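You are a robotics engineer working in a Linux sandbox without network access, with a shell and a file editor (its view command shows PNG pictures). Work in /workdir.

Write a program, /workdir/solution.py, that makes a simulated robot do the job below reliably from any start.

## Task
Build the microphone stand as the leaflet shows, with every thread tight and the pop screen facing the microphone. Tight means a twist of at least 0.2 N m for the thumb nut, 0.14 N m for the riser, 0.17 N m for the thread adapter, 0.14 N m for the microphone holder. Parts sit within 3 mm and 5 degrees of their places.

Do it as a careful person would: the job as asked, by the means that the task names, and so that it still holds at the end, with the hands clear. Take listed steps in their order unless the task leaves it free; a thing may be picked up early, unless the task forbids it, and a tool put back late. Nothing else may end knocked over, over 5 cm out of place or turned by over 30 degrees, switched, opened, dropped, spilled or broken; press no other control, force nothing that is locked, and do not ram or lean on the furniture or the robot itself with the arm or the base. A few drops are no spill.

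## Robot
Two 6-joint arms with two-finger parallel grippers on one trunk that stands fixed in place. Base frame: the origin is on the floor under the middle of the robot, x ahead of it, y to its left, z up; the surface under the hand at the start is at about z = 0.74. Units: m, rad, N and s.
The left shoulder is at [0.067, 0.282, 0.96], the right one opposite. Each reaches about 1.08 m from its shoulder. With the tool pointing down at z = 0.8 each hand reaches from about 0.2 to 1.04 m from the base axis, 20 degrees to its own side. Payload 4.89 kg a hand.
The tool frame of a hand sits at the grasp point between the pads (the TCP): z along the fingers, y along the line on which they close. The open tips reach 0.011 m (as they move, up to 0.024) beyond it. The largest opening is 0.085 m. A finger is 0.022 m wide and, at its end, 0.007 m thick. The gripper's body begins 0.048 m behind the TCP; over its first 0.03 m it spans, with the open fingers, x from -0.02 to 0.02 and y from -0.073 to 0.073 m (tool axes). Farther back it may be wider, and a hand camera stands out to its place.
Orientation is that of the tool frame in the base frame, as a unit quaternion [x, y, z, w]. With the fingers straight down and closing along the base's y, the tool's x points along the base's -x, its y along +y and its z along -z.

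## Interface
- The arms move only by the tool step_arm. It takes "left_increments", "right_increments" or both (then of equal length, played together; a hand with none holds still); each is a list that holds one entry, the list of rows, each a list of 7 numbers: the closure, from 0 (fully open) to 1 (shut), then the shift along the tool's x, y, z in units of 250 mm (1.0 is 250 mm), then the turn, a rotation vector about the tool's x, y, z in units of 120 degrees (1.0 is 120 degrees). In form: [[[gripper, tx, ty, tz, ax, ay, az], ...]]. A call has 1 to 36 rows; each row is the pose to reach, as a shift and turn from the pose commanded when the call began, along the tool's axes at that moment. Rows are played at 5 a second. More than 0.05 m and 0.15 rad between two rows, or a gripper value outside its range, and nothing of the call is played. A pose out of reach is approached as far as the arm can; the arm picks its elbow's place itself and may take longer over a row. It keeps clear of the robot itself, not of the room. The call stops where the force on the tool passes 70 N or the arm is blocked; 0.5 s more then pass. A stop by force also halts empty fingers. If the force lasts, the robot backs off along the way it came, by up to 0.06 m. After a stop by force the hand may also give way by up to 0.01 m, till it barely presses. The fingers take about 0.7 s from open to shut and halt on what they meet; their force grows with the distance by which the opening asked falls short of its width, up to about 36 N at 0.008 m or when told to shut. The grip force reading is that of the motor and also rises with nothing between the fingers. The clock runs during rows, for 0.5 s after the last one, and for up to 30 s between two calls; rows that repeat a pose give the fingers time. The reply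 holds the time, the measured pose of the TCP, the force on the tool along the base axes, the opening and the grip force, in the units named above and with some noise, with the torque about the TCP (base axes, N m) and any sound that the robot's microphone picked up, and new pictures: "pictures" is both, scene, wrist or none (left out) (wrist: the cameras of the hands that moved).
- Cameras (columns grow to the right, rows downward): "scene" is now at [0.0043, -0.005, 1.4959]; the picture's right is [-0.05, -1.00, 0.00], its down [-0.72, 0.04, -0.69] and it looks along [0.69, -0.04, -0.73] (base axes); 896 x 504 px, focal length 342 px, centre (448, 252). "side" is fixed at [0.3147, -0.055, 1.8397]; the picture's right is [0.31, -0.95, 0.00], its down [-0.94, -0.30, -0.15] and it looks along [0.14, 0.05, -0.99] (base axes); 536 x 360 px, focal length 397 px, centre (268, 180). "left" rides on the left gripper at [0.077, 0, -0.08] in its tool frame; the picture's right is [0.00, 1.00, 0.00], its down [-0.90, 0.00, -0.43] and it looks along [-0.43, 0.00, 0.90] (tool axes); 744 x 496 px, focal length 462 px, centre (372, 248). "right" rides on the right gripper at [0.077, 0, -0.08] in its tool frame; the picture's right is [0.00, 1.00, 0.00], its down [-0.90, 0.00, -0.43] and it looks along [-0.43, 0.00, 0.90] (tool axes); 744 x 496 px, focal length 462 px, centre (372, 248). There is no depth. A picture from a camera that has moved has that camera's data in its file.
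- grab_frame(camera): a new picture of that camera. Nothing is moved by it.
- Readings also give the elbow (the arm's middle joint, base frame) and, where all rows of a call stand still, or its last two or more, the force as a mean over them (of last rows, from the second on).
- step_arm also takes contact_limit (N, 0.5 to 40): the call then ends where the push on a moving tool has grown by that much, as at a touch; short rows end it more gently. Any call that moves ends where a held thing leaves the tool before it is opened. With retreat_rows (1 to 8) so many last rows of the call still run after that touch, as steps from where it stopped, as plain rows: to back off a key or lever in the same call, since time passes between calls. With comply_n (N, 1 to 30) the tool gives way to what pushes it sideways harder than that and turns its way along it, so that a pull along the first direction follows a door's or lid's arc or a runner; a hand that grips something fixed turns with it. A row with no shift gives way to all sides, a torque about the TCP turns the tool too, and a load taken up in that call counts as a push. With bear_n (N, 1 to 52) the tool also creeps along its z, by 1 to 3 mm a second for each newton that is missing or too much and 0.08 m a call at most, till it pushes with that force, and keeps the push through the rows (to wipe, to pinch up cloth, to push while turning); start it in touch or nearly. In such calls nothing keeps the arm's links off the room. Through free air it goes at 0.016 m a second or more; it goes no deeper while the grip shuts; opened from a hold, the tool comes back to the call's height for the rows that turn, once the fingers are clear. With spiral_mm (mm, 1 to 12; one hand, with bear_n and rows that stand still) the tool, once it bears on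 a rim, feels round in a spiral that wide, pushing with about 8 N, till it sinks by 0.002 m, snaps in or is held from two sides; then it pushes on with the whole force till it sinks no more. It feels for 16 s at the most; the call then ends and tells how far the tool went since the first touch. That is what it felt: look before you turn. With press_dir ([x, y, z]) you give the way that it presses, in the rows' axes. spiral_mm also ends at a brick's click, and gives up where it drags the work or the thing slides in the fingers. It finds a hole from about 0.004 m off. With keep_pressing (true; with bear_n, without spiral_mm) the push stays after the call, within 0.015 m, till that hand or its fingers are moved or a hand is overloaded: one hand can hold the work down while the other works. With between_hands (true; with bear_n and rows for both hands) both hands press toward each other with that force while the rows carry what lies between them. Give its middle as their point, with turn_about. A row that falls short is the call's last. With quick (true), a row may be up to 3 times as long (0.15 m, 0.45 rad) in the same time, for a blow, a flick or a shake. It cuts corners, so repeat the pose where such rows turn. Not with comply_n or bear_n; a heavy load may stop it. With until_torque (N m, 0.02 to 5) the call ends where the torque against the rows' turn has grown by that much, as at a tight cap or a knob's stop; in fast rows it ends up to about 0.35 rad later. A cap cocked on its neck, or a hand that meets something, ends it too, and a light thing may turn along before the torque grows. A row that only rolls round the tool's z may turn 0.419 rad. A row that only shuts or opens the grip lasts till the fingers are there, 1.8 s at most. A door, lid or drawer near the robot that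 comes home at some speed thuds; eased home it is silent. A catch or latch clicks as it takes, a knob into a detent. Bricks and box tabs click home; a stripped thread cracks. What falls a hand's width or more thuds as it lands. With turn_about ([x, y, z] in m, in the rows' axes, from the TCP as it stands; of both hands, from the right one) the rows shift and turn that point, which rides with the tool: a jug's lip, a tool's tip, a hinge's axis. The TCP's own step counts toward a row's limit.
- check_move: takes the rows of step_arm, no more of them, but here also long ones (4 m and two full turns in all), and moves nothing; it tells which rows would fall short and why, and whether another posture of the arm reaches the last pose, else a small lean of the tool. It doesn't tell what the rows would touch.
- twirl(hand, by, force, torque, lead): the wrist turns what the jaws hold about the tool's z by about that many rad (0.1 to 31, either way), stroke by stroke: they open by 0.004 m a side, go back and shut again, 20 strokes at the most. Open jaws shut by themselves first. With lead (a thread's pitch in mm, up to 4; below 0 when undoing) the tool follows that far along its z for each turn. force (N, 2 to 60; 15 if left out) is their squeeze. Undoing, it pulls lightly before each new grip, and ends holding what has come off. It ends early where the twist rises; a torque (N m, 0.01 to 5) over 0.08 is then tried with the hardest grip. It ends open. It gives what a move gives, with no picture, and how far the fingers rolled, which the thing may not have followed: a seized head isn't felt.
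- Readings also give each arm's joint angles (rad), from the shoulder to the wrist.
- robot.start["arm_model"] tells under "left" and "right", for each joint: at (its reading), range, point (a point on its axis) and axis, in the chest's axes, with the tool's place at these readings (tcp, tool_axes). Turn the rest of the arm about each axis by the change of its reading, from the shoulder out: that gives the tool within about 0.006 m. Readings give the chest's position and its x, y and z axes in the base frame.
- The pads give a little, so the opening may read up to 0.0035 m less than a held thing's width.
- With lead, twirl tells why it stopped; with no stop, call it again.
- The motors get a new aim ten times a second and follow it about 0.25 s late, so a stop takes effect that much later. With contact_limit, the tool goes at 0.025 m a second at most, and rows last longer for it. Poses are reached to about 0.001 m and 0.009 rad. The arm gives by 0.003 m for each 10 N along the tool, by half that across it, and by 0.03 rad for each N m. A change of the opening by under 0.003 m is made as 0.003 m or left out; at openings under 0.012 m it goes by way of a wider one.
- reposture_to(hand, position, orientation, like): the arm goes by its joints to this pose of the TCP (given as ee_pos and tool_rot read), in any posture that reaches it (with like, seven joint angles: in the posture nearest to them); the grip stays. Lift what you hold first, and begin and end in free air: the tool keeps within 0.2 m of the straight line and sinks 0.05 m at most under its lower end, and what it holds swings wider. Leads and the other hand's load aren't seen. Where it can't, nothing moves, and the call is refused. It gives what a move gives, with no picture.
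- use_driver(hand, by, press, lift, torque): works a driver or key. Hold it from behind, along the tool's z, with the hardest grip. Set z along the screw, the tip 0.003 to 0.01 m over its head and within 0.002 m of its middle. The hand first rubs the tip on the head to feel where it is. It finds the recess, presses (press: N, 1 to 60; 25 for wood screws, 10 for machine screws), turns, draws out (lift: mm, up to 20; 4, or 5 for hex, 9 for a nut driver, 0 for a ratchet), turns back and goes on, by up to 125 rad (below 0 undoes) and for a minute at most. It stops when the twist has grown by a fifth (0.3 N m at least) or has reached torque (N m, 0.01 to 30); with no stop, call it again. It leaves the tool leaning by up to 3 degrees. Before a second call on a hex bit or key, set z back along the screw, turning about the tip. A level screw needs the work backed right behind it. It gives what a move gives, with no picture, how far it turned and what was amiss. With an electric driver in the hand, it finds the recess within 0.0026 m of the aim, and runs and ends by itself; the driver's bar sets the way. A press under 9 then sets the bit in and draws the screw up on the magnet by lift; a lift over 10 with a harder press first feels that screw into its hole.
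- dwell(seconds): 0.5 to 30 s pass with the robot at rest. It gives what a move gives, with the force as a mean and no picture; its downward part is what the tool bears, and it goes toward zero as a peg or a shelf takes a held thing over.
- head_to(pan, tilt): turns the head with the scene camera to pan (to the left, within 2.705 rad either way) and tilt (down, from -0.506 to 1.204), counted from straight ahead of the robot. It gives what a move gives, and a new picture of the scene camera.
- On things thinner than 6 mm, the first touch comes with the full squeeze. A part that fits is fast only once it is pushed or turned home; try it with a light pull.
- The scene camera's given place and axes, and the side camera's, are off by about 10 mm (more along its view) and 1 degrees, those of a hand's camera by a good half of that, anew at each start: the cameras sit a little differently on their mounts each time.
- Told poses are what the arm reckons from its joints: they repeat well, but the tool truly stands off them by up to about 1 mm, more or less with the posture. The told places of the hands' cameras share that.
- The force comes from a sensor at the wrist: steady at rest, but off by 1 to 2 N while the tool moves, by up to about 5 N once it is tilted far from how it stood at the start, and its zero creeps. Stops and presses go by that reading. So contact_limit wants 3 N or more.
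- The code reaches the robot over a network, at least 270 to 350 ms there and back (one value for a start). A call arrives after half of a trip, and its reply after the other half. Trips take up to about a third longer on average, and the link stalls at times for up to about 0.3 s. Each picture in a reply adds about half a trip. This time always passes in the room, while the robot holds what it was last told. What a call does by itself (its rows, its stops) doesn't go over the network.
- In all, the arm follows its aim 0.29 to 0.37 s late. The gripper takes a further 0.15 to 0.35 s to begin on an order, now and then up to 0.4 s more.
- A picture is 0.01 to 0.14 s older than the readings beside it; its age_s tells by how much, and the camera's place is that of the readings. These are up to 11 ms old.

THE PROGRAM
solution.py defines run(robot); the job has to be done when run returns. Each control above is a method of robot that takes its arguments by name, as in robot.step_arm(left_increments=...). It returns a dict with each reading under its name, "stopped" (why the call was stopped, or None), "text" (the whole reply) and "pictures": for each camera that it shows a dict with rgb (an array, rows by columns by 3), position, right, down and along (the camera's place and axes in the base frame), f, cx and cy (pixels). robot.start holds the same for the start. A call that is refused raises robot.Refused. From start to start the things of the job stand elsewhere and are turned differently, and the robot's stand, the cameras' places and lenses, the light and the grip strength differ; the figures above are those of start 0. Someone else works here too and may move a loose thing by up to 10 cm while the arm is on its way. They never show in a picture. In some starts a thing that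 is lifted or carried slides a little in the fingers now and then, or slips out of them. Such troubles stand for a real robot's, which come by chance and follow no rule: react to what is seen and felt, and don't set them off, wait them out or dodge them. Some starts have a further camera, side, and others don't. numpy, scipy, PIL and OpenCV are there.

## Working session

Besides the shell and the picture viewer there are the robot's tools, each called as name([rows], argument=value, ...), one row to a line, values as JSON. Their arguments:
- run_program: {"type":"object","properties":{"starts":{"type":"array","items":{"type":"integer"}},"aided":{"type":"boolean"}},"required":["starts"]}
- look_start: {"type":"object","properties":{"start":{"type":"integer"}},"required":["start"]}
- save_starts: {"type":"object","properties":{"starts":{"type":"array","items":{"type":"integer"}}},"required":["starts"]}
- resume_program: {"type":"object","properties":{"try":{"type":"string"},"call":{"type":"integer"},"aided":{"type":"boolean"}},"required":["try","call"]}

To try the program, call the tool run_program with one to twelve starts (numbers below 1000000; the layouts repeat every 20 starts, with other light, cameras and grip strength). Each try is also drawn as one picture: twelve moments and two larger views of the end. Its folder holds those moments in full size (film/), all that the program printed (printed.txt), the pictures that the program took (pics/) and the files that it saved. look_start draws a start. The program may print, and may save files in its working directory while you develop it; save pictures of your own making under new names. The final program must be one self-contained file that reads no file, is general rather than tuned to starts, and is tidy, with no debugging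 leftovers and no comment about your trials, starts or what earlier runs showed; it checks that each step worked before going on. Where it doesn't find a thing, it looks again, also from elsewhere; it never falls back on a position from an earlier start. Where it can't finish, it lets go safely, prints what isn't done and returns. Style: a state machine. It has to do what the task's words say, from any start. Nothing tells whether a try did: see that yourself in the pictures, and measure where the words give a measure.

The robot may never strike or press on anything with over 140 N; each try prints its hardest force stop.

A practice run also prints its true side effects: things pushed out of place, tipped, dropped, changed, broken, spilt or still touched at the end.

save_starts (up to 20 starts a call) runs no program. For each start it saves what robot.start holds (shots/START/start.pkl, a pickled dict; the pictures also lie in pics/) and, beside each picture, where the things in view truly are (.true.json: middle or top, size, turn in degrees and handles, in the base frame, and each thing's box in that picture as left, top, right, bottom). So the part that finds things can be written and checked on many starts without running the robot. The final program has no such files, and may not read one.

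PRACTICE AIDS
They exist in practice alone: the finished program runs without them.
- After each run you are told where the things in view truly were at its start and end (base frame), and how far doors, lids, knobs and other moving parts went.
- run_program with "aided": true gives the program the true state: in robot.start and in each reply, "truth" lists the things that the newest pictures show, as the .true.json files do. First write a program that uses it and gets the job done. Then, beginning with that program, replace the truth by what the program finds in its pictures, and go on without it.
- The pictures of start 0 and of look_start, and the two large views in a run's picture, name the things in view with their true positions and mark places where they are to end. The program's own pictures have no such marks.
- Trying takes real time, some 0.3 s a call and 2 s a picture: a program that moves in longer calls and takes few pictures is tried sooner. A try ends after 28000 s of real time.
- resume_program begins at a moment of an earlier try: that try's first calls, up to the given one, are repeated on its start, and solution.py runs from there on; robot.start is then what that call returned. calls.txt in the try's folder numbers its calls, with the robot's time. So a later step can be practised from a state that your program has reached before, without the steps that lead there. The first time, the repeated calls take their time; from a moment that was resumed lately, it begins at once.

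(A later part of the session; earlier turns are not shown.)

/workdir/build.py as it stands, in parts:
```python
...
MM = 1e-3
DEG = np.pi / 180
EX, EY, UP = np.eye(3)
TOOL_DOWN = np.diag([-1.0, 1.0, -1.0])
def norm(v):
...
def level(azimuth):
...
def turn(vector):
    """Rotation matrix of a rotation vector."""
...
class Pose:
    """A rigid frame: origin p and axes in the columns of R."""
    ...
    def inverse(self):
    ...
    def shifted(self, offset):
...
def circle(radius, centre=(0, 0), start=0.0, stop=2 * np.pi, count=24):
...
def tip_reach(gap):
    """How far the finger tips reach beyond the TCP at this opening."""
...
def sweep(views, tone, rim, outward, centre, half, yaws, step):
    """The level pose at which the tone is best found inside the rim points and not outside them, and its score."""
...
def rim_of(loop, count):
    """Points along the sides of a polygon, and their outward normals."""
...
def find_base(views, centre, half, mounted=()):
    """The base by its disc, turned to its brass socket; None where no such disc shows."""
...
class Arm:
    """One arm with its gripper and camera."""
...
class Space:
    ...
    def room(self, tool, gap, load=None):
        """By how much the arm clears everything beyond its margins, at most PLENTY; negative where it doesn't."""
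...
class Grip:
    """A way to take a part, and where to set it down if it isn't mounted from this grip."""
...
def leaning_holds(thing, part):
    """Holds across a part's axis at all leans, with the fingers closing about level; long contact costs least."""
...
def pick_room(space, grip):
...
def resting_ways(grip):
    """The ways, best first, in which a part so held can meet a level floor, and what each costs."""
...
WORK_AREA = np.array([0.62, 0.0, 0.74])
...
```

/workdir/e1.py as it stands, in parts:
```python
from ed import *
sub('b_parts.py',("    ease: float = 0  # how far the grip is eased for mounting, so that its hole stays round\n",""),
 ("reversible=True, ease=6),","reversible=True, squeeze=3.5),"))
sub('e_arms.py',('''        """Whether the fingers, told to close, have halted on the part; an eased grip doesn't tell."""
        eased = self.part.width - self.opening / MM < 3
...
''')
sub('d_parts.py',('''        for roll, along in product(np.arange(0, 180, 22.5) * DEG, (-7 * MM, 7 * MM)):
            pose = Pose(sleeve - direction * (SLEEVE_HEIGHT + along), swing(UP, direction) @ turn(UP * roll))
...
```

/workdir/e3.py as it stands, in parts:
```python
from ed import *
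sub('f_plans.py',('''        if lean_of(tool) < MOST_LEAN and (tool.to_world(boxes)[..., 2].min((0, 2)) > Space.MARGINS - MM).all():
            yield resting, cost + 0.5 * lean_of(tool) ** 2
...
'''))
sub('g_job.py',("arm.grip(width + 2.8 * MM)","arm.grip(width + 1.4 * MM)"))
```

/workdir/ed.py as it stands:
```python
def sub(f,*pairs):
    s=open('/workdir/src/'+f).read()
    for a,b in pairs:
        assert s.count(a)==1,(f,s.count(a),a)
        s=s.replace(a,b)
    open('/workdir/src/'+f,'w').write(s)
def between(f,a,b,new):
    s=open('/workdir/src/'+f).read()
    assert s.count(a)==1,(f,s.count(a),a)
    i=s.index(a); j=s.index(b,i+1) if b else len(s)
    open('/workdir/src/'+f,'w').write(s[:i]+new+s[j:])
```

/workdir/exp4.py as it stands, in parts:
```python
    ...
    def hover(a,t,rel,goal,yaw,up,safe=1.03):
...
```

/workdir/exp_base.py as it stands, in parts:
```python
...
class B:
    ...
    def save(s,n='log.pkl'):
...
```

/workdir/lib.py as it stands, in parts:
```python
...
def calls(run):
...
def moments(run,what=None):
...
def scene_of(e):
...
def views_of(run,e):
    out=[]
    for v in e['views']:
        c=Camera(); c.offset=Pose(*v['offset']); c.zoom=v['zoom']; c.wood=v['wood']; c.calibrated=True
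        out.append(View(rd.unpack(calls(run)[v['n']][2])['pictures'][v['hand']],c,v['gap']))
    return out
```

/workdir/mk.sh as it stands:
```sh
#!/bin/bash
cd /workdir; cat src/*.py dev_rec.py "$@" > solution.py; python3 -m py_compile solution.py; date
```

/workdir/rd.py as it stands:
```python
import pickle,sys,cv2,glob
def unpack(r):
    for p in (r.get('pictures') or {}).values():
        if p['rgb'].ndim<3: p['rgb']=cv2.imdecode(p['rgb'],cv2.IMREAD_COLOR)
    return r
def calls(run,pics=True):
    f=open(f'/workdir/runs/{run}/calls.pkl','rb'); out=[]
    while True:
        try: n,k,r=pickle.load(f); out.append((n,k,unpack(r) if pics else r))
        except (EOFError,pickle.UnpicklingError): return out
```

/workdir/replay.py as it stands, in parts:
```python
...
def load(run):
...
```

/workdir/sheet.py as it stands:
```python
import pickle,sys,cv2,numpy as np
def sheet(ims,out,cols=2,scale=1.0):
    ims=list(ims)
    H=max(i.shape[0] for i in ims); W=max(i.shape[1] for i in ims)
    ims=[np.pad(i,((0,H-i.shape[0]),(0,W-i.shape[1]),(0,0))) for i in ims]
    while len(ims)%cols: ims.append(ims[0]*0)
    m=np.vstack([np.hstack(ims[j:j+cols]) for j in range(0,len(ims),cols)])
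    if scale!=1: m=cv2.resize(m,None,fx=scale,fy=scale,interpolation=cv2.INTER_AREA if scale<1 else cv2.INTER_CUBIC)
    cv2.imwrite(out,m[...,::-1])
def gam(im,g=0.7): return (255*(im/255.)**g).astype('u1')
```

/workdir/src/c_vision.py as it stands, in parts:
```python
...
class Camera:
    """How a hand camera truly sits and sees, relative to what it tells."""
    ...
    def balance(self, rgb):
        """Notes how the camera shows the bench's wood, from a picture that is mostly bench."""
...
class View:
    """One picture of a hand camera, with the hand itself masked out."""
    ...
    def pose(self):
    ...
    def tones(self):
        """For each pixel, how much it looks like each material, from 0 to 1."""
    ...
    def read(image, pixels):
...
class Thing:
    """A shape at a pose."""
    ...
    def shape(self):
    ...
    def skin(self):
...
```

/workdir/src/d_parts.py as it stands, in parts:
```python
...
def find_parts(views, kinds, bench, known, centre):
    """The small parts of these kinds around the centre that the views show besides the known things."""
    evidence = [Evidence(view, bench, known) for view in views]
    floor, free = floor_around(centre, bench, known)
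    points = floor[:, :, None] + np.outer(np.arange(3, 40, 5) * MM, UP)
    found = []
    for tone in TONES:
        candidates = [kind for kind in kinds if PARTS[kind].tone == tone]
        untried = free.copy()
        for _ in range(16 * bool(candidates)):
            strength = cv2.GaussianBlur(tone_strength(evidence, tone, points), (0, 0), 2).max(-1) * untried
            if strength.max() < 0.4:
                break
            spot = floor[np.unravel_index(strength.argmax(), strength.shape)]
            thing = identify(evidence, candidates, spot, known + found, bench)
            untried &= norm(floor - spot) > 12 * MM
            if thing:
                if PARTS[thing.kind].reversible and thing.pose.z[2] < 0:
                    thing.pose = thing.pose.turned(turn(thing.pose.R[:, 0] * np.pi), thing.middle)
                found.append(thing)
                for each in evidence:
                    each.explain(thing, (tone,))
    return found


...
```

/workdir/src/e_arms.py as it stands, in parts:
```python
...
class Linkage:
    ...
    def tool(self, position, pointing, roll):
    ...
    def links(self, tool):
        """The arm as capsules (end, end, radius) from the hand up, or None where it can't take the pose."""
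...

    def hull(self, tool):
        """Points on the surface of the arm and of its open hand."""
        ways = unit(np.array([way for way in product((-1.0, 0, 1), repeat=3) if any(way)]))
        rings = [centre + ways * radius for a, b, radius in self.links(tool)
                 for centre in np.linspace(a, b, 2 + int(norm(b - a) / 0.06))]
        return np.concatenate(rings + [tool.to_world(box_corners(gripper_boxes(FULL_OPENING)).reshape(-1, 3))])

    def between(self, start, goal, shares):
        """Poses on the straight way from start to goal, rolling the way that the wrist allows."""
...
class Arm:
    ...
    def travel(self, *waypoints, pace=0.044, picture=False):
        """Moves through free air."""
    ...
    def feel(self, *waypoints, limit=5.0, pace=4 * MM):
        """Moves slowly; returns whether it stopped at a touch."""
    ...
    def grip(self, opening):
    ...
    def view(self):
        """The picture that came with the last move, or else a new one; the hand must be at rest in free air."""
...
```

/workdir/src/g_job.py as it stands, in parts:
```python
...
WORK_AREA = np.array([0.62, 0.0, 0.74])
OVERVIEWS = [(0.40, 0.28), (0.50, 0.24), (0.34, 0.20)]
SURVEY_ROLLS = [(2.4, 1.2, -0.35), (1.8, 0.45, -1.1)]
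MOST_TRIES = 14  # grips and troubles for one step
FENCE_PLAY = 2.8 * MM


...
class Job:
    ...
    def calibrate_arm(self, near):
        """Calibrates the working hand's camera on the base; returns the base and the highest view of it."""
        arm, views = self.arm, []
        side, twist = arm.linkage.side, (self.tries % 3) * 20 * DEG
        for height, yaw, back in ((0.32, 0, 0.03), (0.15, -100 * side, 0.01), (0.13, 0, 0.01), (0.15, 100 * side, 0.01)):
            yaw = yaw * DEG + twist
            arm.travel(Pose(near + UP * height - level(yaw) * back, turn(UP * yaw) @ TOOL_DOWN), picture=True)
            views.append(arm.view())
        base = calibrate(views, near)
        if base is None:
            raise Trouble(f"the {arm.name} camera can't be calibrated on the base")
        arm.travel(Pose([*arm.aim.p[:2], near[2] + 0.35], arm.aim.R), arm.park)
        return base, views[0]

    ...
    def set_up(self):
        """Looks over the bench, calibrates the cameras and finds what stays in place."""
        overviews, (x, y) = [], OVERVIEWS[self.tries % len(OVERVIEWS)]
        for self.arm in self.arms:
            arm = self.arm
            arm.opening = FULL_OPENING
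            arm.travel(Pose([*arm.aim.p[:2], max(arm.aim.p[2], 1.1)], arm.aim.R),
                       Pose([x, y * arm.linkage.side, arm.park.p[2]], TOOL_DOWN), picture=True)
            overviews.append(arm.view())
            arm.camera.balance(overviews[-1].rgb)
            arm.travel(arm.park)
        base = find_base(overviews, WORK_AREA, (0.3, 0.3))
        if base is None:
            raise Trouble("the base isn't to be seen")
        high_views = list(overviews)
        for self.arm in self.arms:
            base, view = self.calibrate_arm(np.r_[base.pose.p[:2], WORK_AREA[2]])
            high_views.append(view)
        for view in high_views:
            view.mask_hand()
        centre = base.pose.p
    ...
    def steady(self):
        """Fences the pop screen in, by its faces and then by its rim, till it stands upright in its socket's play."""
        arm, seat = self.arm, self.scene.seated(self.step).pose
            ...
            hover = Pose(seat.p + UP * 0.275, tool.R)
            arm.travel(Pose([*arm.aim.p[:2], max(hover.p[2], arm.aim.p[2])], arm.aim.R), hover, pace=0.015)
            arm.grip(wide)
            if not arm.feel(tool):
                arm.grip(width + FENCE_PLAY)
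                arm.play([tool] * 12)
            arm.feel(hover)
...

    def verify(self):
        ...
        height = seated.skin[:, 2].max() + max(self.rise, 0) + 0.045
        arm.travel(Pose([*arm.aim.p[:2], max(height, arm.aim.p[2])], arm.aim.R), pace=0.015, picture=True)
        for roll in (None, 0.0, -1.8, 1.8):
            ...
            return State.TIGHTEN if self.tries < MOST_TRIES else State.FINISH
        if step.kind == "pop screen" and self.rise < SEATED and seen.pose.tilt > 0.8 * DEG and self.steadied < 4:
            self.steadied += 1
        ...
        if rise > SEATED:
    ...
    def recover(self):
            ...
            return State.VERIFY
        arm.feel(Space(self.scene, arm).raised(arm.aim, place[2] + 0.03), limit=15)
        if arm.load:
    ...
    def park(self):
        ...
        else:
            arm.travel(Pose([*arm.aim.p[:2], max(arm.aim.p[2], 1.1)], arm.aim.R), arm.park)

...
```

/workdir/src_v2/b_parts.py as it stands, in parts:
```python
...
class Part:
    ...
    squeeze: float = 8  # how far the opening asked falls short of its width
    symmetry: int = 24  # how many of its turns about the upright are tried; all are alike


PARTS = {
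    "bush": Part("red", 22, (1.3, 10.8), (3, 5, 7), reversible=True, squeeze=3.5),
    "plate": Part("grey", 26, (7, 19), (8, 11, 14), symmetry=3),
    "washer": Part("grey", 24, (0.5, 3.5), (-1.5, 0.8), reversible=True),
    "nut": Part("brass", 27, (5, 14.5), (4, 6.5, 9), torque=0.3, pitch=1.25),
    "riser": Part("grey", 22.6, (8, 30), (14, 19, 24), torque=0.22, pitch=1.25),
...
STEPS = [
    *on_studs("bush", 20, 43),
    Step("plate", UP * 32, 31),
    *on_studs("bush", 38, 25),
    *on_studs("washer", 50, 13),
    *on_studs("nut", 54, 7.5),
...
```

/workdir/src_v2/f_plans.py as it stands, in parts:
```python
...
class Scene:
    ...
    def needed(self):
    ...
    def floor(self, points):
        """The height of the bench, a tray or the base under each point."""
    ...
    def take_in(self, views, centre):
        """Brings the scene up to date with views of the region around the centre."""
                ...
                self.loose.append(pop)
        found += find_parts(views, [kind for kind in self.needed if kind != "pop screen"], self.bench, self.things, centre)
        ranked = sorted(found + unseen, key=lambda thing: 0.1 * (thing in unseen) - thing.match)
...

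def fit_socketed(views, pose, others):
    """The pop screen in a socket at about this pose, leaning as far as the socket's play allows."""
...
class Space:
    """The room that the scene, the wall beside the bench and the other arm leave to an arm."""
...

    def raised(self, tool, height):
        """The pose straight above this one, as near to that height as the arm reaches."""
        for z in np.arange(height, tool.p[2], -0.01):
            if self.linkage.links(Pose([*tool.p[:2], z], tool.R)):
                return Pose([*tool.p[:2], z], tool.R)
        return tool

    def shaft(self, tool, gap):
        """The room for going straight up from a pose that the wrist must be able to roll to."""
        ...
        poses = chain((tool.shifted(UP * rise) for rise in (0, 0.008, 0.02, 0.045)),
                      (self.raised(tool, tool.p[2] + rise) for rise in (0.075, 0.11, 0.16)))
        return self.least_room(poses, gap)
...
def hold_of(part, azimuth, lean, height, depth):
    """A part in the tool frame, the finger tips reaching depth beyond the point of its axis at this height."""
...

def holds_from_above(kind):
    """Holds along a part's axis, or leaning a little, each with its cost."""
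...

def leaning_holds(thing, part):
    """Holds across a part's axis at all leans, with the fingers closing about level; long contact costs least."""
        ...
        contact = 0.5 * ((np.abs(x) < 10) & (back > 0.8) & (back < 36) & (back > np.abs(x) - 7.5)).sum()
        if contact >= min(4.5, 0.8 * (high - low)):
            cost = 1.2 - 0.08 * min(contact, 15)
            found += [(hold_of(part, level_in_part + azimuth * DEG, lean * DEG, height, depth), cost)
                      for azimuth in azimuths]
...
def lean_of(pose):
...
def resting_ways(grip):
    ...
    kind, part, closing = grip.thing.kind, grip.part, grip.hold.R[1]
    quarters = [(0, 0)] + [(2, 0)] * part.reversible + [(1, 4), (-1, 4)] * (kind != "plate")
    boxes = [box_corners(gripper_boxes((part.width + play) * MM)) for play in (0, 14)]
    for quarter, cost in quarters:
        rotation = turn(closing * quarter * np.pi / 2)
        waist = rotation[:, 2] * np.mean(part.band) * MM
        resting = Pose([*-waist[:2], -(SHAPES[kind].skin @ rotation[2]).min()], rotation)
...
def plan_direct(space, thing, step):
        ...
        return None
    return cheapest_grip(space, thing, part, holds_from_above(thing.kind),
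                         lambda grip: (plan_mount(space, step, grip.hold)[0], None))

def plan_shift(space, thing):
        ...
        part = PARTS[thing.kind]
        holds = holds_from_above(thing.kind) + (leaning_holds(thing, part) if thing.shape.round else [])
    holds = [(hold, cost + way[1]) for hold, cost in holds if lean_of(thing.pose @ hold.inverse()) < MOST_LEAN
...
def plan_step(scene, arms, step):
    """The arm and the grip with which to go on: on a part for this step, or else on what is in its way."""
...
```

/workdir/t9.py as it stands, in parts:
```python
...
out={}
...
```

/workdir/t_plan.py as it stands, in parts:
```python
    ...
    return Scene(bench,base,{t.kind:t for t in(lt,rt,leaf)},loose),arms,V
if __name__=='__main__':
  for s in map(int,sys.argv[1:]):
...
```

```bash
cd /workdir && for s in 4 6 10 1 2; do echo "== $s"; grep -E 'plan |down|grip |!!|DROP|RECOV' runs/015_start$s/log.txt | grep -v -E 'dropped$|RECOVER l|RECOVER r'| cut -c1-125 | awk '{$1=$1};1' | sed 's/cost [0-9.]* //; s/roll [-0-9.]* //'; done | head -130
```

```text
== 4
plan was:S0@0.608,0.256/80 lean 0 open 33 tip -1.5
grip 16.0 23.7 26.2 [-0.2 -0.5 1. ] [ 0.2 -0.6 0.8]
DROP washer [ 9.7 -75.5 69. ] 0.68
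plan was:S0@0.617,0.174/75 lean 0 open 33 tip 0.8
down [ 0.1 -0.3 -1.7] [-0.2 0. 3. ]
grip 16.0 22.9 22.8 [0.1 0. 1.4] [-1.3 -0.1 5. ]
DROP washer [ 1.4 -7.5 42.6] 6.44
plan was:S0@0.616,0.169/74 lean 0 open 33 tip 0.8
down [ 0.3 -0.6 -2.1] [-0.2 -0.8 2.7]
grip 16.0 23.9 30.0 [-0.4 0.2 1.6] [-1.2 -0.9 5. ]
DROP washer [ 9.2 -64.6 62.4] -19.53
plan was:41@0.635,0.096/76 lean 27 open 38 tip 2.4 -> 0.80,0.02 tilt 0
!! #80 TROUBLE in pick: the fingers didn't close on the washer
plan was:38@0.636,0.095/76 lean 31 open 38 tip 1.6 -> 0.80,0.02 tilt 0
!! #94 TROUBLE in pick: the fingers didn't close on the washer
plan was:37@0.634,0.094/76 lean 24 open 38 tip 2.4 -> 0.79,0.01 tilt 0
!! #107 TROUBLE in pick: the fingers didn't close on the washer
plan was:33@0.634,0.094/76 lean 27 open 38 tip 1.6 -> 0.79,0.01 tilt 0
!! #121 TROUBLE in pick: the fingers didn't close on the washer
== 6
plan was:S0@0.665,0.254/81 lean 0 open 33 tip -1.5
grip 20.5 23.6 20.4 [-0.3 -0.2 0.7] [-0.1 -0.1 -0.3]
DROP washer [ -1.6 -42.7 44.8] -9.4
plan was:S0@0.667,0.206/80 lean 0 open 33 tip 0.8
down [ 0.1 -0.3 -2.9] [-0.3 -0.1 3.4]
grip 20.5 23.9 20.5 [ 0.3 -0.1 2.3] [-0.5 0.1 4.5]
DROP washer [ -1.4 -29.5 51.3] 29.25
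plan was:35@0.666,0.194/65 lean 22 open 38 tip 2.4 -> 0.81,0.15 tilt 0
plan pla:S0@0.785,0.230/75 lean 0 open 35 tip 8.0 -> 0.96,0.37 tilt 0
grip 18.0 25.9 34.3 [-0.5 0. -0.5] [-0.3 0.2 -0.5]
plan bus:S0@0.676,0.179/81 lean 14 open 31 tip 8.6 -> 0.80,0.16 tilt 0
!! #81 TROUBLE in pick: the fingers didn't close on the bush
plan was:51@0.666,0.194/67 lean 37 open 38 tip 2.4 -> 0.79,0.23 tilt 0
plan was:44@0.667,0.191/67 lean 30 open 38 tip 2.4 -> 0.77,0.23 tilt 0
grip 20.5 23.6 20.5 [-0. 0.1 -0. ] [0.1 0.4 1.3]
plan was:S0@0.766,0.231/79 lean 0 open 33 tip 0.8
down [ 0.2 -0.3 -2. ] [-1. -0.2 2.4]
grip 20.5 22.9 20.4 [ 0.3 -0.1 1.3] [-0.9 -0.3 2.5]
DROP washer [-20.6 -49.1 54.3] -10.2
plan was:44@0.749,0.181/79 lean 30 open 33 tip 2.4 -> 0.79,0.22 tilt 0
!! #130 TROUBLE in pick: the fingers didn't close on the washer
== 10
plan was:S0@0.620,0.254/82 lean 0 open 33 tip -1.5
grip 16.0 24.0 29.8 [-0.4 -0.1 -0.2] [-0.1 0. 0.6]
DROP washer [-15.5 -74.6 63.1] -17.54
plan was:S0@0.611,0.173/84 lean 7 open 33 tip 1.6
down [ 0. 0.1 -1.9] [0. 0.2 2.6]
grip 16.0 21.6 18.3 [-0.1 -0.8 3.2] [-2.4 -1.7 9.8]
!! #45 TROUBLE in pick: the washer has slipped out of the fingers
plan was:S0@0.614,0.175/82 lean 14 open 30 tip 2.4
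down [-0.2 0.2 -1.9] [-0.1 -1.2 3.5]
!! #62 TROUBLE in pick: the fingers didn't close on the washer
plan was:S0@0.614,0.175/82 lean 14 open 33 tip 2.4
down [-0.1 0.1 -1.6] [-0.5 0.6 3. ]
!! #77 TROUBLE in pick: the fingers didn't close on the washer
plan was:S0@0.613,0.175/82 lean 14 open 30 tip 2.4
down [ 0.1 0. -0.4] [-0.3 -0.7 3.3]
!! #93 TROUBLE in pick: the fingers didn't close on the washer
plan was:S0@0.613,0.174/82 lean 14 open 30 tip 2.4
down [-0.1 0.2 -0.9] [-0.7 0.9 2.8]
!! #108 TROUBLE in pick: the fingers didn't close on the washer
plan was:S0@0.613,0.175/82 lean 14 open 30 tip 2.4
down [-0.2 -0.1 -1.3] [-0.3 -0.9 3.9]
!! #124 TROUBLE in pick: the fingers didn't close on the washer
== 1
plan was:S0@0.558,0.253/83 lean 0 open 33 tip -1.5
grip 16.0 23.7 42.9 [ 0. -0. 0.4] [0.2 0.1 0.6]
DROP washer [ 18.5 -35.9 35.8] 27.03
plan was:S0@0.566,0.209/81 lean 0 open 33 tip 0.8
down [-0.5 0.4 -1.4] [0.4 0.3 3. ]
grip 16.0 23.9 42.9 [-0.3 0.2 1.6] [-0.3 -0.1 3.3]
DROP washer [ 38.1 -65.8 44.3] -11.29
plan was:S0@0.583,0.146/79 lean 0 open 33 tip 0.8
down [-0.1 0. -1.9] [-1.1 0.1 2.3]
grip 16.0 23.1 42.4 [ 0.1 -0.1 1.1] [-0.6 -0.2 3.2]
DROP washer [ 37.4 -54.5 49.6] -5.45
plan was:S0@0.627,0.082/75 lean 0 open 33 tip 0.8
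down [ 0.3 0.1 -1.6] [-1.4 0.2 2.5]
grip 16.0 22.9 39.0 [-0.1 -0.1 1.7] [1. 0.4 5.3]
DROP washer [ 1.4 -1.1 48.9] 15.21
plan was:S0@0.631,0.080/79 lean 0 open 33 tip 0.8
down [ 0.2 0. -0.9] [-0.9 -0.2 3.3]
grip 16.0 22.9 38.2 [-0.2 0.2 1.2] [-1.2 0. 5. ]
DROP washer [ 14.4 -21.5 50.2] 17.31
plan was:S0@0.648,0.058/75 lean 0 open 33 tip 0.8
down [ 0. 0.2 -2.1] [0.2 0.6 2.7]
grip 16.0 22.9 41.1 [0. 0.1 1.2] [0.2 0.6 2.7]
DROP washer [ 19.4 -30.9 64.1] -21.96
plan nut:S0@0.653,0.303/83 lean 0 open 36 tip 4.0 -> 0.73,0.22 tilt 0
grip 19.0 25.5 34.1 [-0.3 -0.2 0.5] [-0.1 -0.4 0.4]
plan bus:S0@0.671,0.203/85 lean 0 open 31 tip 3.0 -> 0.55,0.02 tilt 0
== 2
plan col:S0@0.526,-0.293/79 lean 0 open 39 tip -1.5
grip 22.0 29.9 44.6 [-0.2 -0.5 -0. ] [0.3 0.4 0.4]
DROP collar [ 8.2 19.3 62.6] -12.09
plan col:S0@0.543,-0.269/86 lean 7 open 39 tip 1.6
down [ 0. 0.2 -1.8] [-0.4 0.1 3.1]
grip 22.0 29.1 40.6 [0.2 0.1 1.9] [-0.5 -0.1 5.6]
DROP collar [ 2.2 6.5 86.7] 6.01
plan col:S0@0.542,-0.256/90 lean 7 open 39 tip 1.6
down [ 0. 0. -0.8] [-0.1 0.4 3.1]
grip 22.0 28.3 41.4 [-0.1 0. 1.6] [-0.2 0.2 5.6]
DROP collar [ 6.7 14.1 58.9] -26.69
plan col:54@0.558,-0.233/87 lean 61 open 44 tip 1.6 -> 0.50,-0.11 tilt 0
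grip 22.0 28.3 43.6 [-0.1 0.6 -0. ] [ 1. -0.6 1.5]
plan col:S0@0.499,-0.113/90 lean 0 open 39 tip 0.8
down [ 0. 0.1 -1.8] [-0.6 -0.4 2.8]
grip 22.0 28.3 43.3 [-0.1 0.1 1.6] [-1.2 -0.7 5.5]
DROP collar [43.1 27.2 33.4] 3.74
plan col:S0@0.537,-0.086/91 lean 0 open 39 tip 0.8
down [ 0.3 0. -2.2] [-0.7 -0.4 2.6]
grip 22.0 28.9 39.4 [0.1 0.3 2. ] [-0.5 0.1 4.6]
DROP collar [29.6 17.4 74. ] 10.16
plan col:S0@0.547,-0.089/93 lean 0 open 39 tip 0.8
down [ 0.1 -0.1 -2. ] [-0.7 0.1 2.4]
grip 22.0 29.6 39.6 [0.2 0.2 1.4] [-1.1 -0.6 5.4]
RECOVERED collar tries 12
```

```bash
cd /workdir && cat > t8.py <<'EOF'
from lib import *
from PIL import Image
def overviews(run):
    C=calls(run); out=[]
    for n,h in ((1,'left'),(3,'right')):
        c=Camera(); v=View(rd.unpack(C[n][2])['pictures'][h],c,.085); c.balance(v.rgb); out.append(v)
    return out
if __name__=='__main__':
  rows=[]
  for run in ('015_start13','014_start13'):
    vs=overviews(run); rim,outward=rim_of(circle(78*MM),1)
    for c,half in ((WORK_AREA,(.3,.3)),(np.array([.711,.016,.74]),(.03,.03)),(np.array([.89,.136,.74]),(.03,.03))):
        p,s=sweep(vs,'any',rim+UP*16*MM,outward,c,half,[0.],12*MM); print(run,p.p,s)
    rows.append(np.hstack([gam(v.rgb) for v in vs]+[np.repeat((v.tones['any']*255*(v.blind==0)).astype(np.uint8)[...,None],3,2) for v in vs]))
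  im=np.vstack(rows); Image.fromarray(im).resize((im.shape[1]*2//3,im.shape[0]*2//3)).save('v.png')
EOF
python3 t8.py; cat o1.txt o2.txt; pgrep -f t9.py
```

```text
015_start13 [0.9  0.14 0.74] 0.5387411285646165
015_start13 [0.69 0.03 0.74] 0.446555348004033
015_start13 [0.9  0.14 0.74] 0.5413852188471998
014_start13 [0.72 0.02 0.74] 0.5773502691896257
014_start13 [0.69 0.03 0.74] 0.4762769284684086
014_start13 [0.9  0.14 0.74] 0.5451994220173875
7392
7393
```

View /workdir/v.png

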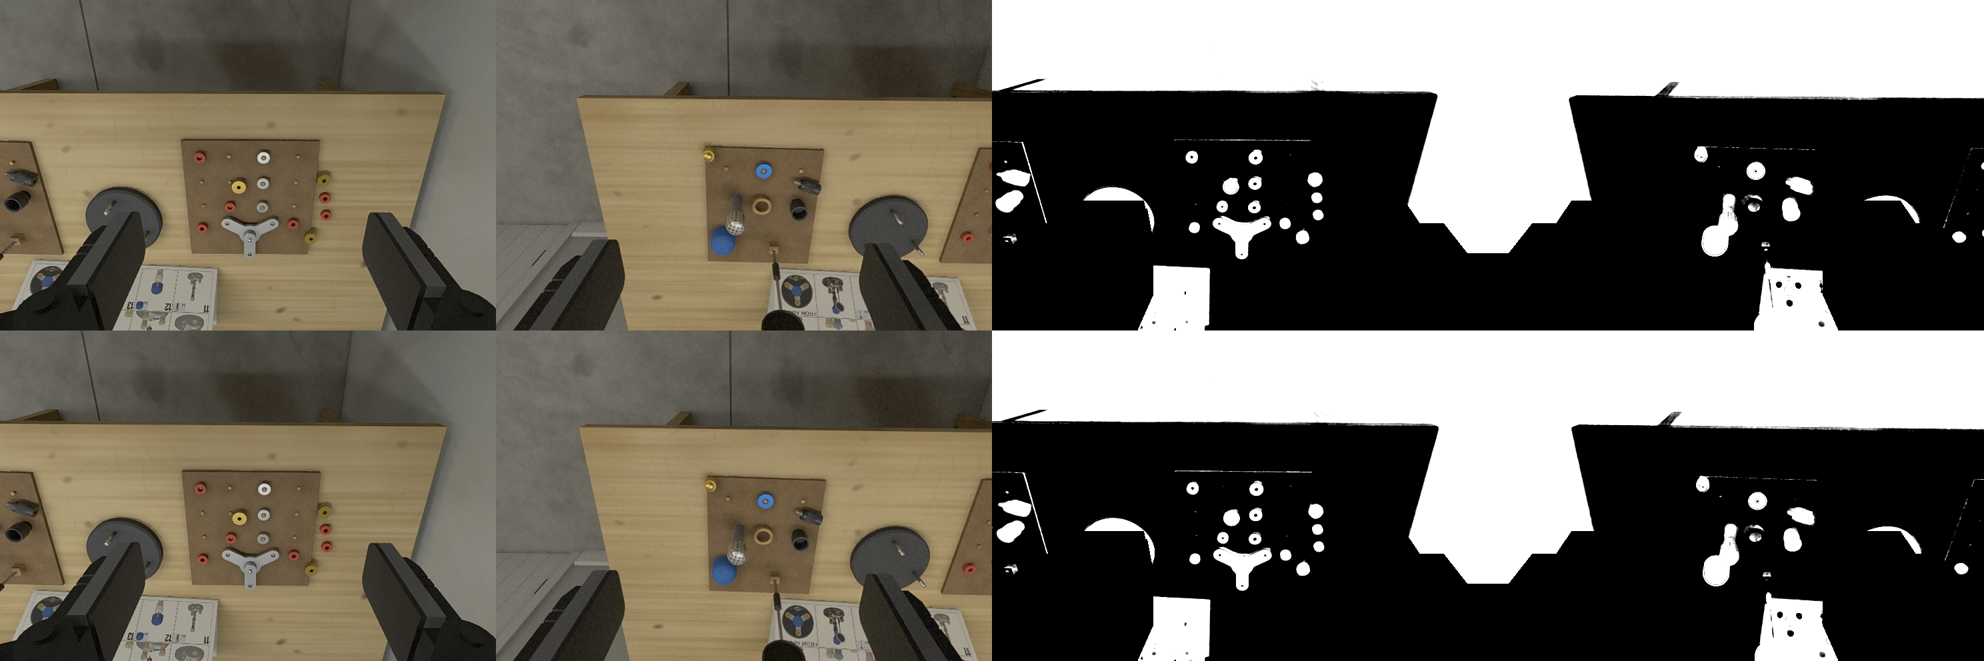

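```bash
cd /workdir && python3 - <<'EOF'
from ed import *
# raised belongs to the linkage
between('f_plans.py','    def raised(self, tool, height):','    def shaft(self','')
s=open('src/f_plans.py').read().replace('self.raised(','self.linkage.raised('); open('src/f_plans.py','w').write(s)
sub('e_arms.py',("""    def hull(self, tool):""","""    def raised(self, tool, height):
        \"\"\"The pose straight above this one, as near to that height as the arm reaches.\"\"\"
        for z in np.arange(height, tool.p[2], -0.01):
            if self.links(Pose([*tool.p[:2], z], tool.R)):
                return Pose([*tool.p[:2], z], tool.R)
        return tool

    def hull(self, tool):"""))
sub('g_job.py',
("OVERVIEWS = [(0.40, 0.28), (0.50, 0.24), (0.34, 0.20)]\n","OVERVIEWS = np.array([(0.40, 0.28, 1.2), (0.56, 0.15, 1.2)])\nFREE_HEIGHT = 1.1  # of the hand, clear of all that is on the bench\n"),
("FENCE_PLAY = 2.8 * MM\n",""),
("arm.grip(width + FENCE_PLAY)","arm.grip(width + 3.8 * MM)"),
("self.steadied < 4","self.steadied < 5"),
("""        overviews, (x, y) = [], OVERVIEWS[self.tries % len(OVERVIEWS)]
""","""        overviews = []
"""),
("""            arm.travel(Pose([*arm.aim.p[:2], max(arm.aim.p[2], 1.1)], arm.aim.R),
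                       Pose([x, y * arm.linkage.side, arm.park.p[2]], TOOL_DOWN), picture=True)
            overviews.append(arm.view())
            arm.camera.balance(overviews[-1].rgb)
            arm.travel(arm.park)
        base = find_base(overviews, WORK_AREA, (0.3, 0.3))
""","""            for position in OVERVIEWS + np.array([0.03, -0.04, 0]) * (self.tries % 3):
                arm.travel(arm.linkage.raised(arm.aim, FREE_HEIGHT),
                           Pose(position * [1, arm.linkage.side, 1], TOOL_DOWN), picture=True)
                overviews.append(arm.view())
            arm.camera.balance(overviews[-2].rgb)
            arm.travel(arm.park)
        base = find_base(overviews, WORK_AREA, (0.26, 0.26))
"""),
("arm.feel(Space(self.scene, arm).raised(arm.aim, place[2] + 0.03), limit=15)","arm.feel(arm.linkage.raised(arm.aim, place[2] + 0.03), limit=15)"),
("arm.travel(Pose([*arm.aim.p[:2], max(arm.aim.p[2], 1.1)], arm.aim.R), arm.park)","arm.travel(arm.linkage.raised(arm.aim, FREE_HEIGHT), arm.park)"),
("arm.travel(Pose([*arm.aim.p[:2], near[2] + 0.35], arm.aim.R), arm.park)","arm.travel(arm.linkage.raised(arm.aim, FREE_HEIGHT), arm.park)"),
("arm.travel(Pose([*arm.aim.p[:2], max(hover.p[2], arm.aim.p[2])], arm.aim.R), hover, pace=0.015)","arm.travel(arm.linkage.raised(arm.aim, hover.p[2]), hover, pace=0.015)"),
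("arm.travel(Pose([*arm.aim.p[:2], max(height, arm.aim.p[2])], arm.aim.R), pace=0.015, picture=True)","arm.travel(arm.linkage.raised(arm.aim, height), pace=0.015, picture=True)"),
)
EOF
grep -n "raised" src/*.py | cut -c1-170; cat o1.txt o2.txt; pgrep -f t9.py
```

```text
src/e_arms.py:63:    def raised(self, tool, height):
src/f_plans.py:231:                      (self.linkage.raised(tool, tool.p[2] + rise) for rise in (0.075, 0.11, 0.16)))
src/f_plans.py:251:            waypoints = [self.linkage.raised(pose, height) for pose in (start, goal)]
src/g_job.py:119:        arm.travel(arm.linkage.raised(arm.aim, FREE_HEIGHT), arm.park)
src/g_job.py:131:                arm.travel(arm.linkage.raised(arm.aim, FREE_HEIGHT),
src/g_job.py:348:            arm.travel(arm.linkage.raised(arm.aim, hover.p[2]), hover, pace=0.015)
src/g_job.py:361:        arm.travel(arm.linkage.raised(arm.aim, height), pace=0.015, picture=True)
src/g_job.py:403:        arm.feel(arm.linkage.raised(arm.aim, place[2] + 0.03), limit=15)
src/g_job.py:439:            arm.travel(arm.linkage.raised(arm.aim, FREE_HEIGHT), arm.park)
7392
7393
```

```bash
cd /workdir && python3 - <<'EOF'
from ed import *
between('f_plans.py','def holds_from_above(kind):','def leaning_holds','''def holds_from_above(thing):
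    """Holds along a part's axis, or leaning a little, that take enough of its side; each with its cost."""
    part = PARTS[thing.kind]
    azimuths = (0, np.pi) if thing.kind == "pop screen" else np.arange(0, 360, 10) * DEG
    highest = part.band[1] - (2.6 if thing.standing else 4.5)
    return [(hold_of(part, azimuth, lean, tip + 6.5 * abs(lean), 0), 0.4 * rank + 5 * abs(lean))
            for rank, tip in enumerate(part.tips) for azimuth in azimuths for lean in np.arange(-14, 15, 7) * DEG
            if tip + 6.5 * abs(lean) < highest]


''')
sub('f_plans.py',
("""        if contact >= min(4.5, 0.8 * (high - low)):
            cost = 1.2 - 0.08 * min(contact, 15)
""","""        if contact >= min(4.5, 0.8 * (high - low)) and back.max() > 4:
            cost = 1.2 - 0.08 * min(contact, 15) + 0.4 * max(7 - back.max(), 0)
"""),
("holds_from_above(thing.kind),\n","holds_from_above(thing),\n"),
("holds_from_above(thing.kind) +","holds_from_above(thing) +"),
("""    quarters = [(0, 0)] + [(2, 0)] * part.reversible + [(1, 4), (-1, 4)] * (kind != "plate")
""","""    tilts = [(0, 0)]
    if part.flat:
        tilts += [(side * tilt, 0.02 * tilt) for tilt in (15, 30, 45) for side in (1, -1)]
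    if part.reversible:
        tilts = [(tilt + flip, cost) for tilt, cost in tilts for flip in (0, 180)]
    if kind != "plate" and not part.flat:
        tilts += [(90, 4), (-90, 4)]
"""),
("""    for quarter, cost in quarters:
        rotation = turn(closing * quarter * np.pi / 2)
""","""    for tilt, cost in tilts:
        rotation = turn(closing * tilt * DEG)
"""))
sub('b_parts.py',("""all are alike

""","""all are alike

    @property
    def flat(self):
        \"\"\"Whether it is so thin that it falls flat by itself when it is let go aslant.\"\"\"
        return self.band[1] < 5

"""))
EOF
cat > t10.py <<'EOF'
from lib import *
import lib
run='014_start3'
e=[e for e in moments(run,'take_in') if e['n']==237][0]
sc=scene_of(e); sc.take_in(views_of(run,e),e['centre'])
class R: start=calls(run)[0][2]
arms=[Arm(R,n) for n in ('left','right')]
for a,o in zip(arms,arms[::-1]): a.keep_out=o.linkage.hull(o.park)
w=[t for t in sc.loose if t.kind=='washer' and not t.standing][0]; print(w.middle,w.pose.tilt/DEG,w.skin[:,2].min())
others=[t for t in sc.loose if t.kind!='washer']
def show(w):
    sc.loose=others+[w]; t0=time.time(); p=plan_step(sc,arms,STEPS[7])
    if not p: print('none',time.time()-t0); return
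    arm,g=p; tips=g.tool.p+g.tool.z*tip_reach(.024)
    print(g.thing.kind,'tilt %.0f cost %.1f lean %.0f'%(w.pose.tilt/DEG,g.cost,lean_of(g.tool)/DEG),'past middle %.1f'%((tips-w.middle)@g.tool.z*1e3),'above floor %.1f'%((tips[2]-sc.floor(tips))*1e3),g.place and 'place tilt %.0f lean %.0f'%(g.place.tilt/DEG,lean_of(g.place@g.hold.inverse())/DEG),'%.1fs'%(time.time()-t0))
show(w)
for tilt in (0,6,12,20,30,45,60,75,90):
    t=Thing('washer',Pose([.46,-.02,.75],turn(level(1.)*tilt*DEG)),.8,tilt==0); t.pose=t.pose.shifted(UP*(sc.bench.height-t.skin[:,2].min())); show(t)
EOF
python3 t10.py; pgrep -f t9.py
```

```text
[0.57 0.34 0.76] 34.89172264781484 0.748228413096629
washer tilt 35 cost 2.0 lean 15 past middle 6.1 above floor 2.2 place tilt 30 lean 20 1.8s
washer tilt 0 cost 0.5 lean 0 past middle 1.2 above floor 0.8 None 0.1s
holder tilt 6 cost 0.0 lean 0 past middle -20.2 above floor 14.4 place tilt 0 lean 0 14.4s
holder tilt 12 cost 0.0 lean 0 past middle -19.1 above floor 14.4 place tilt 0 lean 0 14.4s
washer tilt 20 cost 2.6 lean 4 past middle 3.2 above floor 2.7 place tilt 15 lean 5 1.9s
washer tilt 30 cost 2.0 lean 20 past middle 6.1 above floor 2.9 place tilt 30 lean 20 1.8s
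washer tilt 45 cost 2.1 lean 15 past middle 7.0 above floor 2.6 place tilt 45 lean 15 1.9s
washer tilt 60 cost 2.4 lean 10 past middle 6.9 above floor 4.3 place tilt 45 lean 15 2.0s
washer tilt 75 cost 2.3 lean 45 past middle 6.9 above floor 7.6 place tilt 135 lean 15 1.7s
washer tilt 90 cost 2.1 lean 20 past middle 7.5 above floor 3.5 place tilt 135 lean 25 2.0s
7392
7393
```

```bash
cd /workdir && sed -i '/^show(w)/,$d' t10.py && cat >> t10.py <<'EOF'
t=Thing('washer',Pose([.46,-.02,.75],turn(level(1.)*12*DEG)),.8,False); t.pose=t.pose.shifted(UP*(sc.bench.height-t.skin[:,2].min()))
sc.loose=others+[t]; sp=Space(sc,arms[1],[t]); part=PARTS['washer']
for h,c in leaning_holds(t,part):
    g=Grip(t,part,h,.038); tool=g.tool; tips=tool.p+tool.z*tip_reach(.024)
    if lean_of(tool)<9*DEG and tips[2]>sc.bench.height: print(round(c,2),round(lean_of(tool)/DEG),(tips[2]-sc.bench.height)*1e3,sp.room(tool,.024),pick_room(sp,g),[(round(r.tilt/DEG),round(c,1)) for r,c in resting_ways(g)])
EOF
python3 t10.py | head -20
```

```text
[0.57 0.34 0.76] 34.89172264781484 0.748228413096629
2.12 8 1.2625856527713752 -inf -inf [(15, np.float64(0.3)), (30, np.float64(0.6)), (45, np.float64(1.0))]
1.8 8 0.5475811622382976 -inf -inf [(15, np.float64(2.3)), (30, np.float64(0.6)), (45, np.float64(1.0))]
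2.12 2 1.2260946196611666 -0.002520116194803334 -0.002520116194803334 [(15, np.float64(0.3)), (30, np.float64(0.7)), (45, np.float64(1.1))]
2.12 4 1.2348038462003386 -inf -inf [(15, np.float64(0.3)), (30, np.float64(0.7)), (45, np.float64(1.1))]
2.12 8 1.2598810645627623 -inf -inf [(15, np.float64(0.3)), (30, np.float64(0.7)), (45, np.float64(1.1))]
2.12 8 1.2598810645627623 -inf -inf [(15, np.float64(0.3)), (30, np.float64(0.7)), (45, np.float64(1.1))]
2.12 4 1.2348038462003386 -inf -inf [(15, np.float64(0.3)), (30, np.float64(0.7)), (45, np.float64(1.1))]
1.83 2 0.4882832334343057 -inf -inf [(15, np.float64(2.3)), (30, np.float64(0.7)), (45, np.float64(1.1))]
1.83 4 0.5024357265603907 -inf -inf [(15, np.float64(2.3)), (30, np.float64(0.7)), (45, np.float64(1.1))]
1.83 8 0.5431862063992599 -inf -inf [(15, np.float64(2.3)), (30, np.float64(0.7)), (45, np.float64(1.1))]
1.83 8 0.5431862063992599 -inf -inf [(15, np.float64(2.3)), (30, np.float64(0.7)), (45, np.float64(1.1))]
1.83 4 0.5024357265603907 -inf -inf [(15, np.float64(2.3)), (30, np.float64(0.7)), (45, np.float64(1.1))]
2.12 8 1.2598810645627623 -inf -inf [(15, np.float64(0.3)), (30, np.float64(0.7)), (45, np.float64(1.1))]
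2.12 4 1.2348038462003386 -inf -inf [(15, np.float64(0.3)), (30, np.float64(0.7)), (45, np.float64(1.1))]
2.12 2 1.2260946196611666 -0.002520116194803334 -0.002520116194803334 [(15, np.float64(0.3)), (30, np.float64(0.7)), (45, np.float64(1.1))]
2.12 4 1.2348038462003386 -inf -inf [(15, np.float64(0.3)), (30, np.float64(0.7)), (45, np.float64(1.1))]
2.12 8 1.2598810645627623 -inf -inf [(15, np.float64(0.3)), (30, np.float64(0.7)), (45, np.float64(1.1))]
1.83 8 0.5431862063992599 -inf -inf [(15, np.float64(2.3)), (30, np.float64(0.7)), (45, np.float64(1.1))]
1.83 4 0.5024357265603907 -inf -inf [(15, np.float64(2.3)), (30, np.float64(0.7)), (45, np.float64(1.1))]
```

```bash
cd /workdir && python3 - <<'EOF'
from ed import *
between('f_plans.py',"        found += find_parts(views, [kind for kind in self.needed",'def fit_socketed','''        found += find_parts(views, self.needed, self.bench, self.things, centre)
        self.keep_best(found, unseen)
        if self.missing and any(thing not in self.loose for thing in found):
            self.keep_best(found + find_parts(views, self.missing, self.bench, self.things, centre), unseen)

    def keep_best(self, found, unseen):
        """Keeps as many loose parts of each kind as are still needed; the rest were taken for the wrong kind."""
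        ranked = sorted(found + unseen, key=lambda thing: 0.1 * (thing in unseen) - thing.match)
        self.loose = [thing for kind, count in self.needed.items()
                      for thing in [each for each in ranked if each.kind == kind][:count]]


''')
sub('d_parts.py',("if PARTS[kind].tone == tone]","if PARTS[kind].tone == tone and kind != \"pop screen\"]"))
EOF
cat > cmp9.py <<'EOF'
import pickle,sys,numpy as np
a,b=[pickle.load(open(f,'rb')) for f in sys.argv[1:3]]
D=lambda t:f'{t[0]}:{"S"*bool(t[1])}{t[2]:.0f}@{t[3][0]:.3f},{t[3][1]:.3f},{t[3][2]:.3f}/{t[4]*100:.0f}'
n=0
for k in a:
    if k not in b: continue
    A,B=a[k][0],b[k][0]; n+=len(A)
    same=lambda s,t:s[0]==t[0] and s[1]==t[1] and np.linalg.norm(s[3]-t[3])<.002 and abs(s[2]-t[2])<8
    x=[D(s) for s in A if not any(same(s,t) for t in B)]; y=[D(s) for s in B if not any(same(s,t) for t in A)]
    if x or y: print(k,'old',x,'new',y)
print(len(a),len(b),n,'time',np.mean([a[k][1] for k in a if k in b]),np.mean([b[k][1] for k in a if k in b]))
EOF
pgrep -f t9.py; python3 cmp9.py old.pkl new.pkl
```

```text
7392
7393
('014_start3', 134) old [] new ['riser:S0@0.432,0.010,0.766/82']
('014_start3', 150) old [] new ['riser:S0@0.471,0.022,0.766/81']
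('014_start3', 154) old [] new ['riser:S0@0.471,0.022,0.766/81']
('014_start3', 158) old [] new ['riser:S0@0.471,0.022,0.766/78']
('014_start3', 180) old [] new ['riser:S0@0.471,0.023,0.766/81']
('014_start3', 184) old [] new ['riser:S0@0.471,0.023,0.766/85']
('014_start3', 199) old [] new ['riser:S0@0.471,0.022,0.766/86']
('014_start3', 216) old [] new ['riser:S0@0.471,0.023,0.766/85']
('014_start3', 220) old [] new ['riser:S0@0.471,0.024,0.766/86']
88 88 351 time 15.165694204243747 15.97885303063826
```

```bash
cd /workdir && pkill -f t9.py; python3 cmp9.py old.pkl new.pkl | tail -3; tail -32 runs/015_start1/log.txt | cut -c1-180 | grep -E 'survey|plan|#|DROP'; grep -E 'survey|plan|!!|DROP|RECOVERED' runs/015_start3/log.txt | grep -v dropped | cut -c1-150 | tail -22
```

```text
('014_start3', 216) old [] new ['riser:S0@0.471,0.023,0.766/85']
('014_start3', 220) old [] new ['riser:S0@0.471,0.024,0.766/86']
88 88 351 time 15.165694204243747 15.97885303063826
   survey 0.69,-0.00 3 new  | gone was:22@0.692,-0.001/90 | missing {'washer': 1}
#129 t467 SEARCH l 0:washer try 12
   survey 0.66,0.23 3 new  | gone  | missing {'washer': 1}
#132 t484 SEARCH l 0:washer try 12
   survey 0.71,-0.04 3 new ris:90@0.552,-0.233/75 pop:0@0.750,-0.251/89 | gone ris:90@0.553,-0.231/74 pop:0@0.751,-0.249/73 | missing {'washer': 1}
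#136 t503 SEARCH l 0:washer try 12
   survey 0.67,-0.28 3 new ris:90@0.553,-0.231/76 pop:0@0.751,-0.250/77 | gone ris:90@0.552,-0.233/75 pop:0@0.750,-0.251/89 | missing {'washer': 1}
#141 t540 PICK l 0:washer try 13
   plan nut:S0@0.653,0.303/83 cost 0.0 lean 0 roll -0.3 open 36 tip 4.0 -> 0.73,0.22 tilt 0
#147 t557 SET_DOWN l 0:washer try 13
#152 t571 SEARCH l 0:washer try 13
   survey 0.73,0.22 3 new  | gone  | missing {'washer': 1}
#157 t591 PICK l 0:washer try 14
   plan bus:S0@0.671,0.203/85 cost 0.3 lean 0 roll -1.2 open 31 tip 3.0 -> 0.55,0.02 tilt 0
#163 t615 SET_DOWN l 0:washer try 14
#168 t631 FINISH l 0:washer try 14
   survey 0.42,0.03 3 new ris:90@0.418,0.029/86 col:S0@0.471,-0.181/78 | gone col:S0@0.470,-0.180/80 ris:90@0.420,0.028/90 | missing {}
   plan ris:90@0.418,0.029/86 cost 0.7 lean 50 roll -1.3 open 37 tip 13.1 -> 0.42,0.03 tilt 0
   survey 0.42,0.03 3 new  | gone  | missing {}
   plan ris:S0@0.418,0.029/90 cost 0.0 lean 0 roll -0.1 open 32 tip 14.0 
   DROP riser [ 6.2  1.2 62.1] -15.79
   survey 0.46,0.03 3 new ris:90@0.473,0.046/89 | gone ris:16@0.456,0.033/90 | missing {}
   plan ris:90@0.473,0.046/89 cost 1.3 lean 30 roll 2.2 open 37 tip 14.2 -> 0.43,0.03 tilt 0
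   survey 0.43,0.03 3 new  | gone  | missing {}
   plan ris:S0@0.433,0.026/90 cost 0.0 lean 0 roll -0.0 open 32 tip 14.0 
   DROP riser [46.2  8.9 57.3] -24.35
   survey 0.51,0.04 3 new ris:90@0.460,0.042/87 pop:0@0.650,-0.150/91 | gone pop:0@0.650,-0.149/85 ris:24@0.513,0.038/90 | missing {}
   plan ris:90@0.460,0.042/87 cost 0.6 lean 40 roll -0.2 open 37 tip 8.0 -> 0.42,0.04 tilt 0
   survey 0.42,0.04 3 new  | gone  | missing {}
   plan ris:S0@0.419,0.042/90 cost 0.0 lean 0 roll -0.0 open 32 tip 14.0 
   DROP riser [38.4  3.2 59.4] -20.42
   survey 0.49,0.05 3 new ris:90@0.440,0.059/85 | gone ris:21@0.491,0.046/90 | missing {}
   plan ris:90@0.440,0.059/85 cost 0.7 lean 30 roll 0.1 open 37 tip 12.9 -> 0.42,0.06 tilt 0
   survey 0.42,0.06 3 new  | gone  | missing {}
   plan ris:S0@0.420,0.059/90 cost 0.0 lean 0 roll 0.0 open 32 tip 14.0 
   DROP riser [ 9.5 -0.  50.7] -6.53
   survey 0.46,0.06 3 new ris:90@0.474,0.040/89 | gone ris:6@0.460,0.058/90 | missing {}
   plan ris:90@0.474,0.040/89 cost 4.0 lean 0 roll -0.1 open 37 tip 21.8 -> 0.43,0.00 tilt 90
```

```bash
cd /workdir && ./mk.sh dev_log.py && python3 - <<'EOF'
from lib import *
from t8 import overviews
print(len(open('solution.py').readlines()))
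EOF
python3 -m pyflakes build.py 2>&1 | head; df -h /workdir | tail -1; du -sh runs; free -g | head -2
```

```text
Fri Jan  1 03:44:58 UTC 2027
2425
python3.13: No module named pyflakes
/dev/vda        252G  5.9G   76G   8% /
4.1G	runs
               total        used        free      shared  buff/cache   available
Mem:               3           0           3           0           0           3
```

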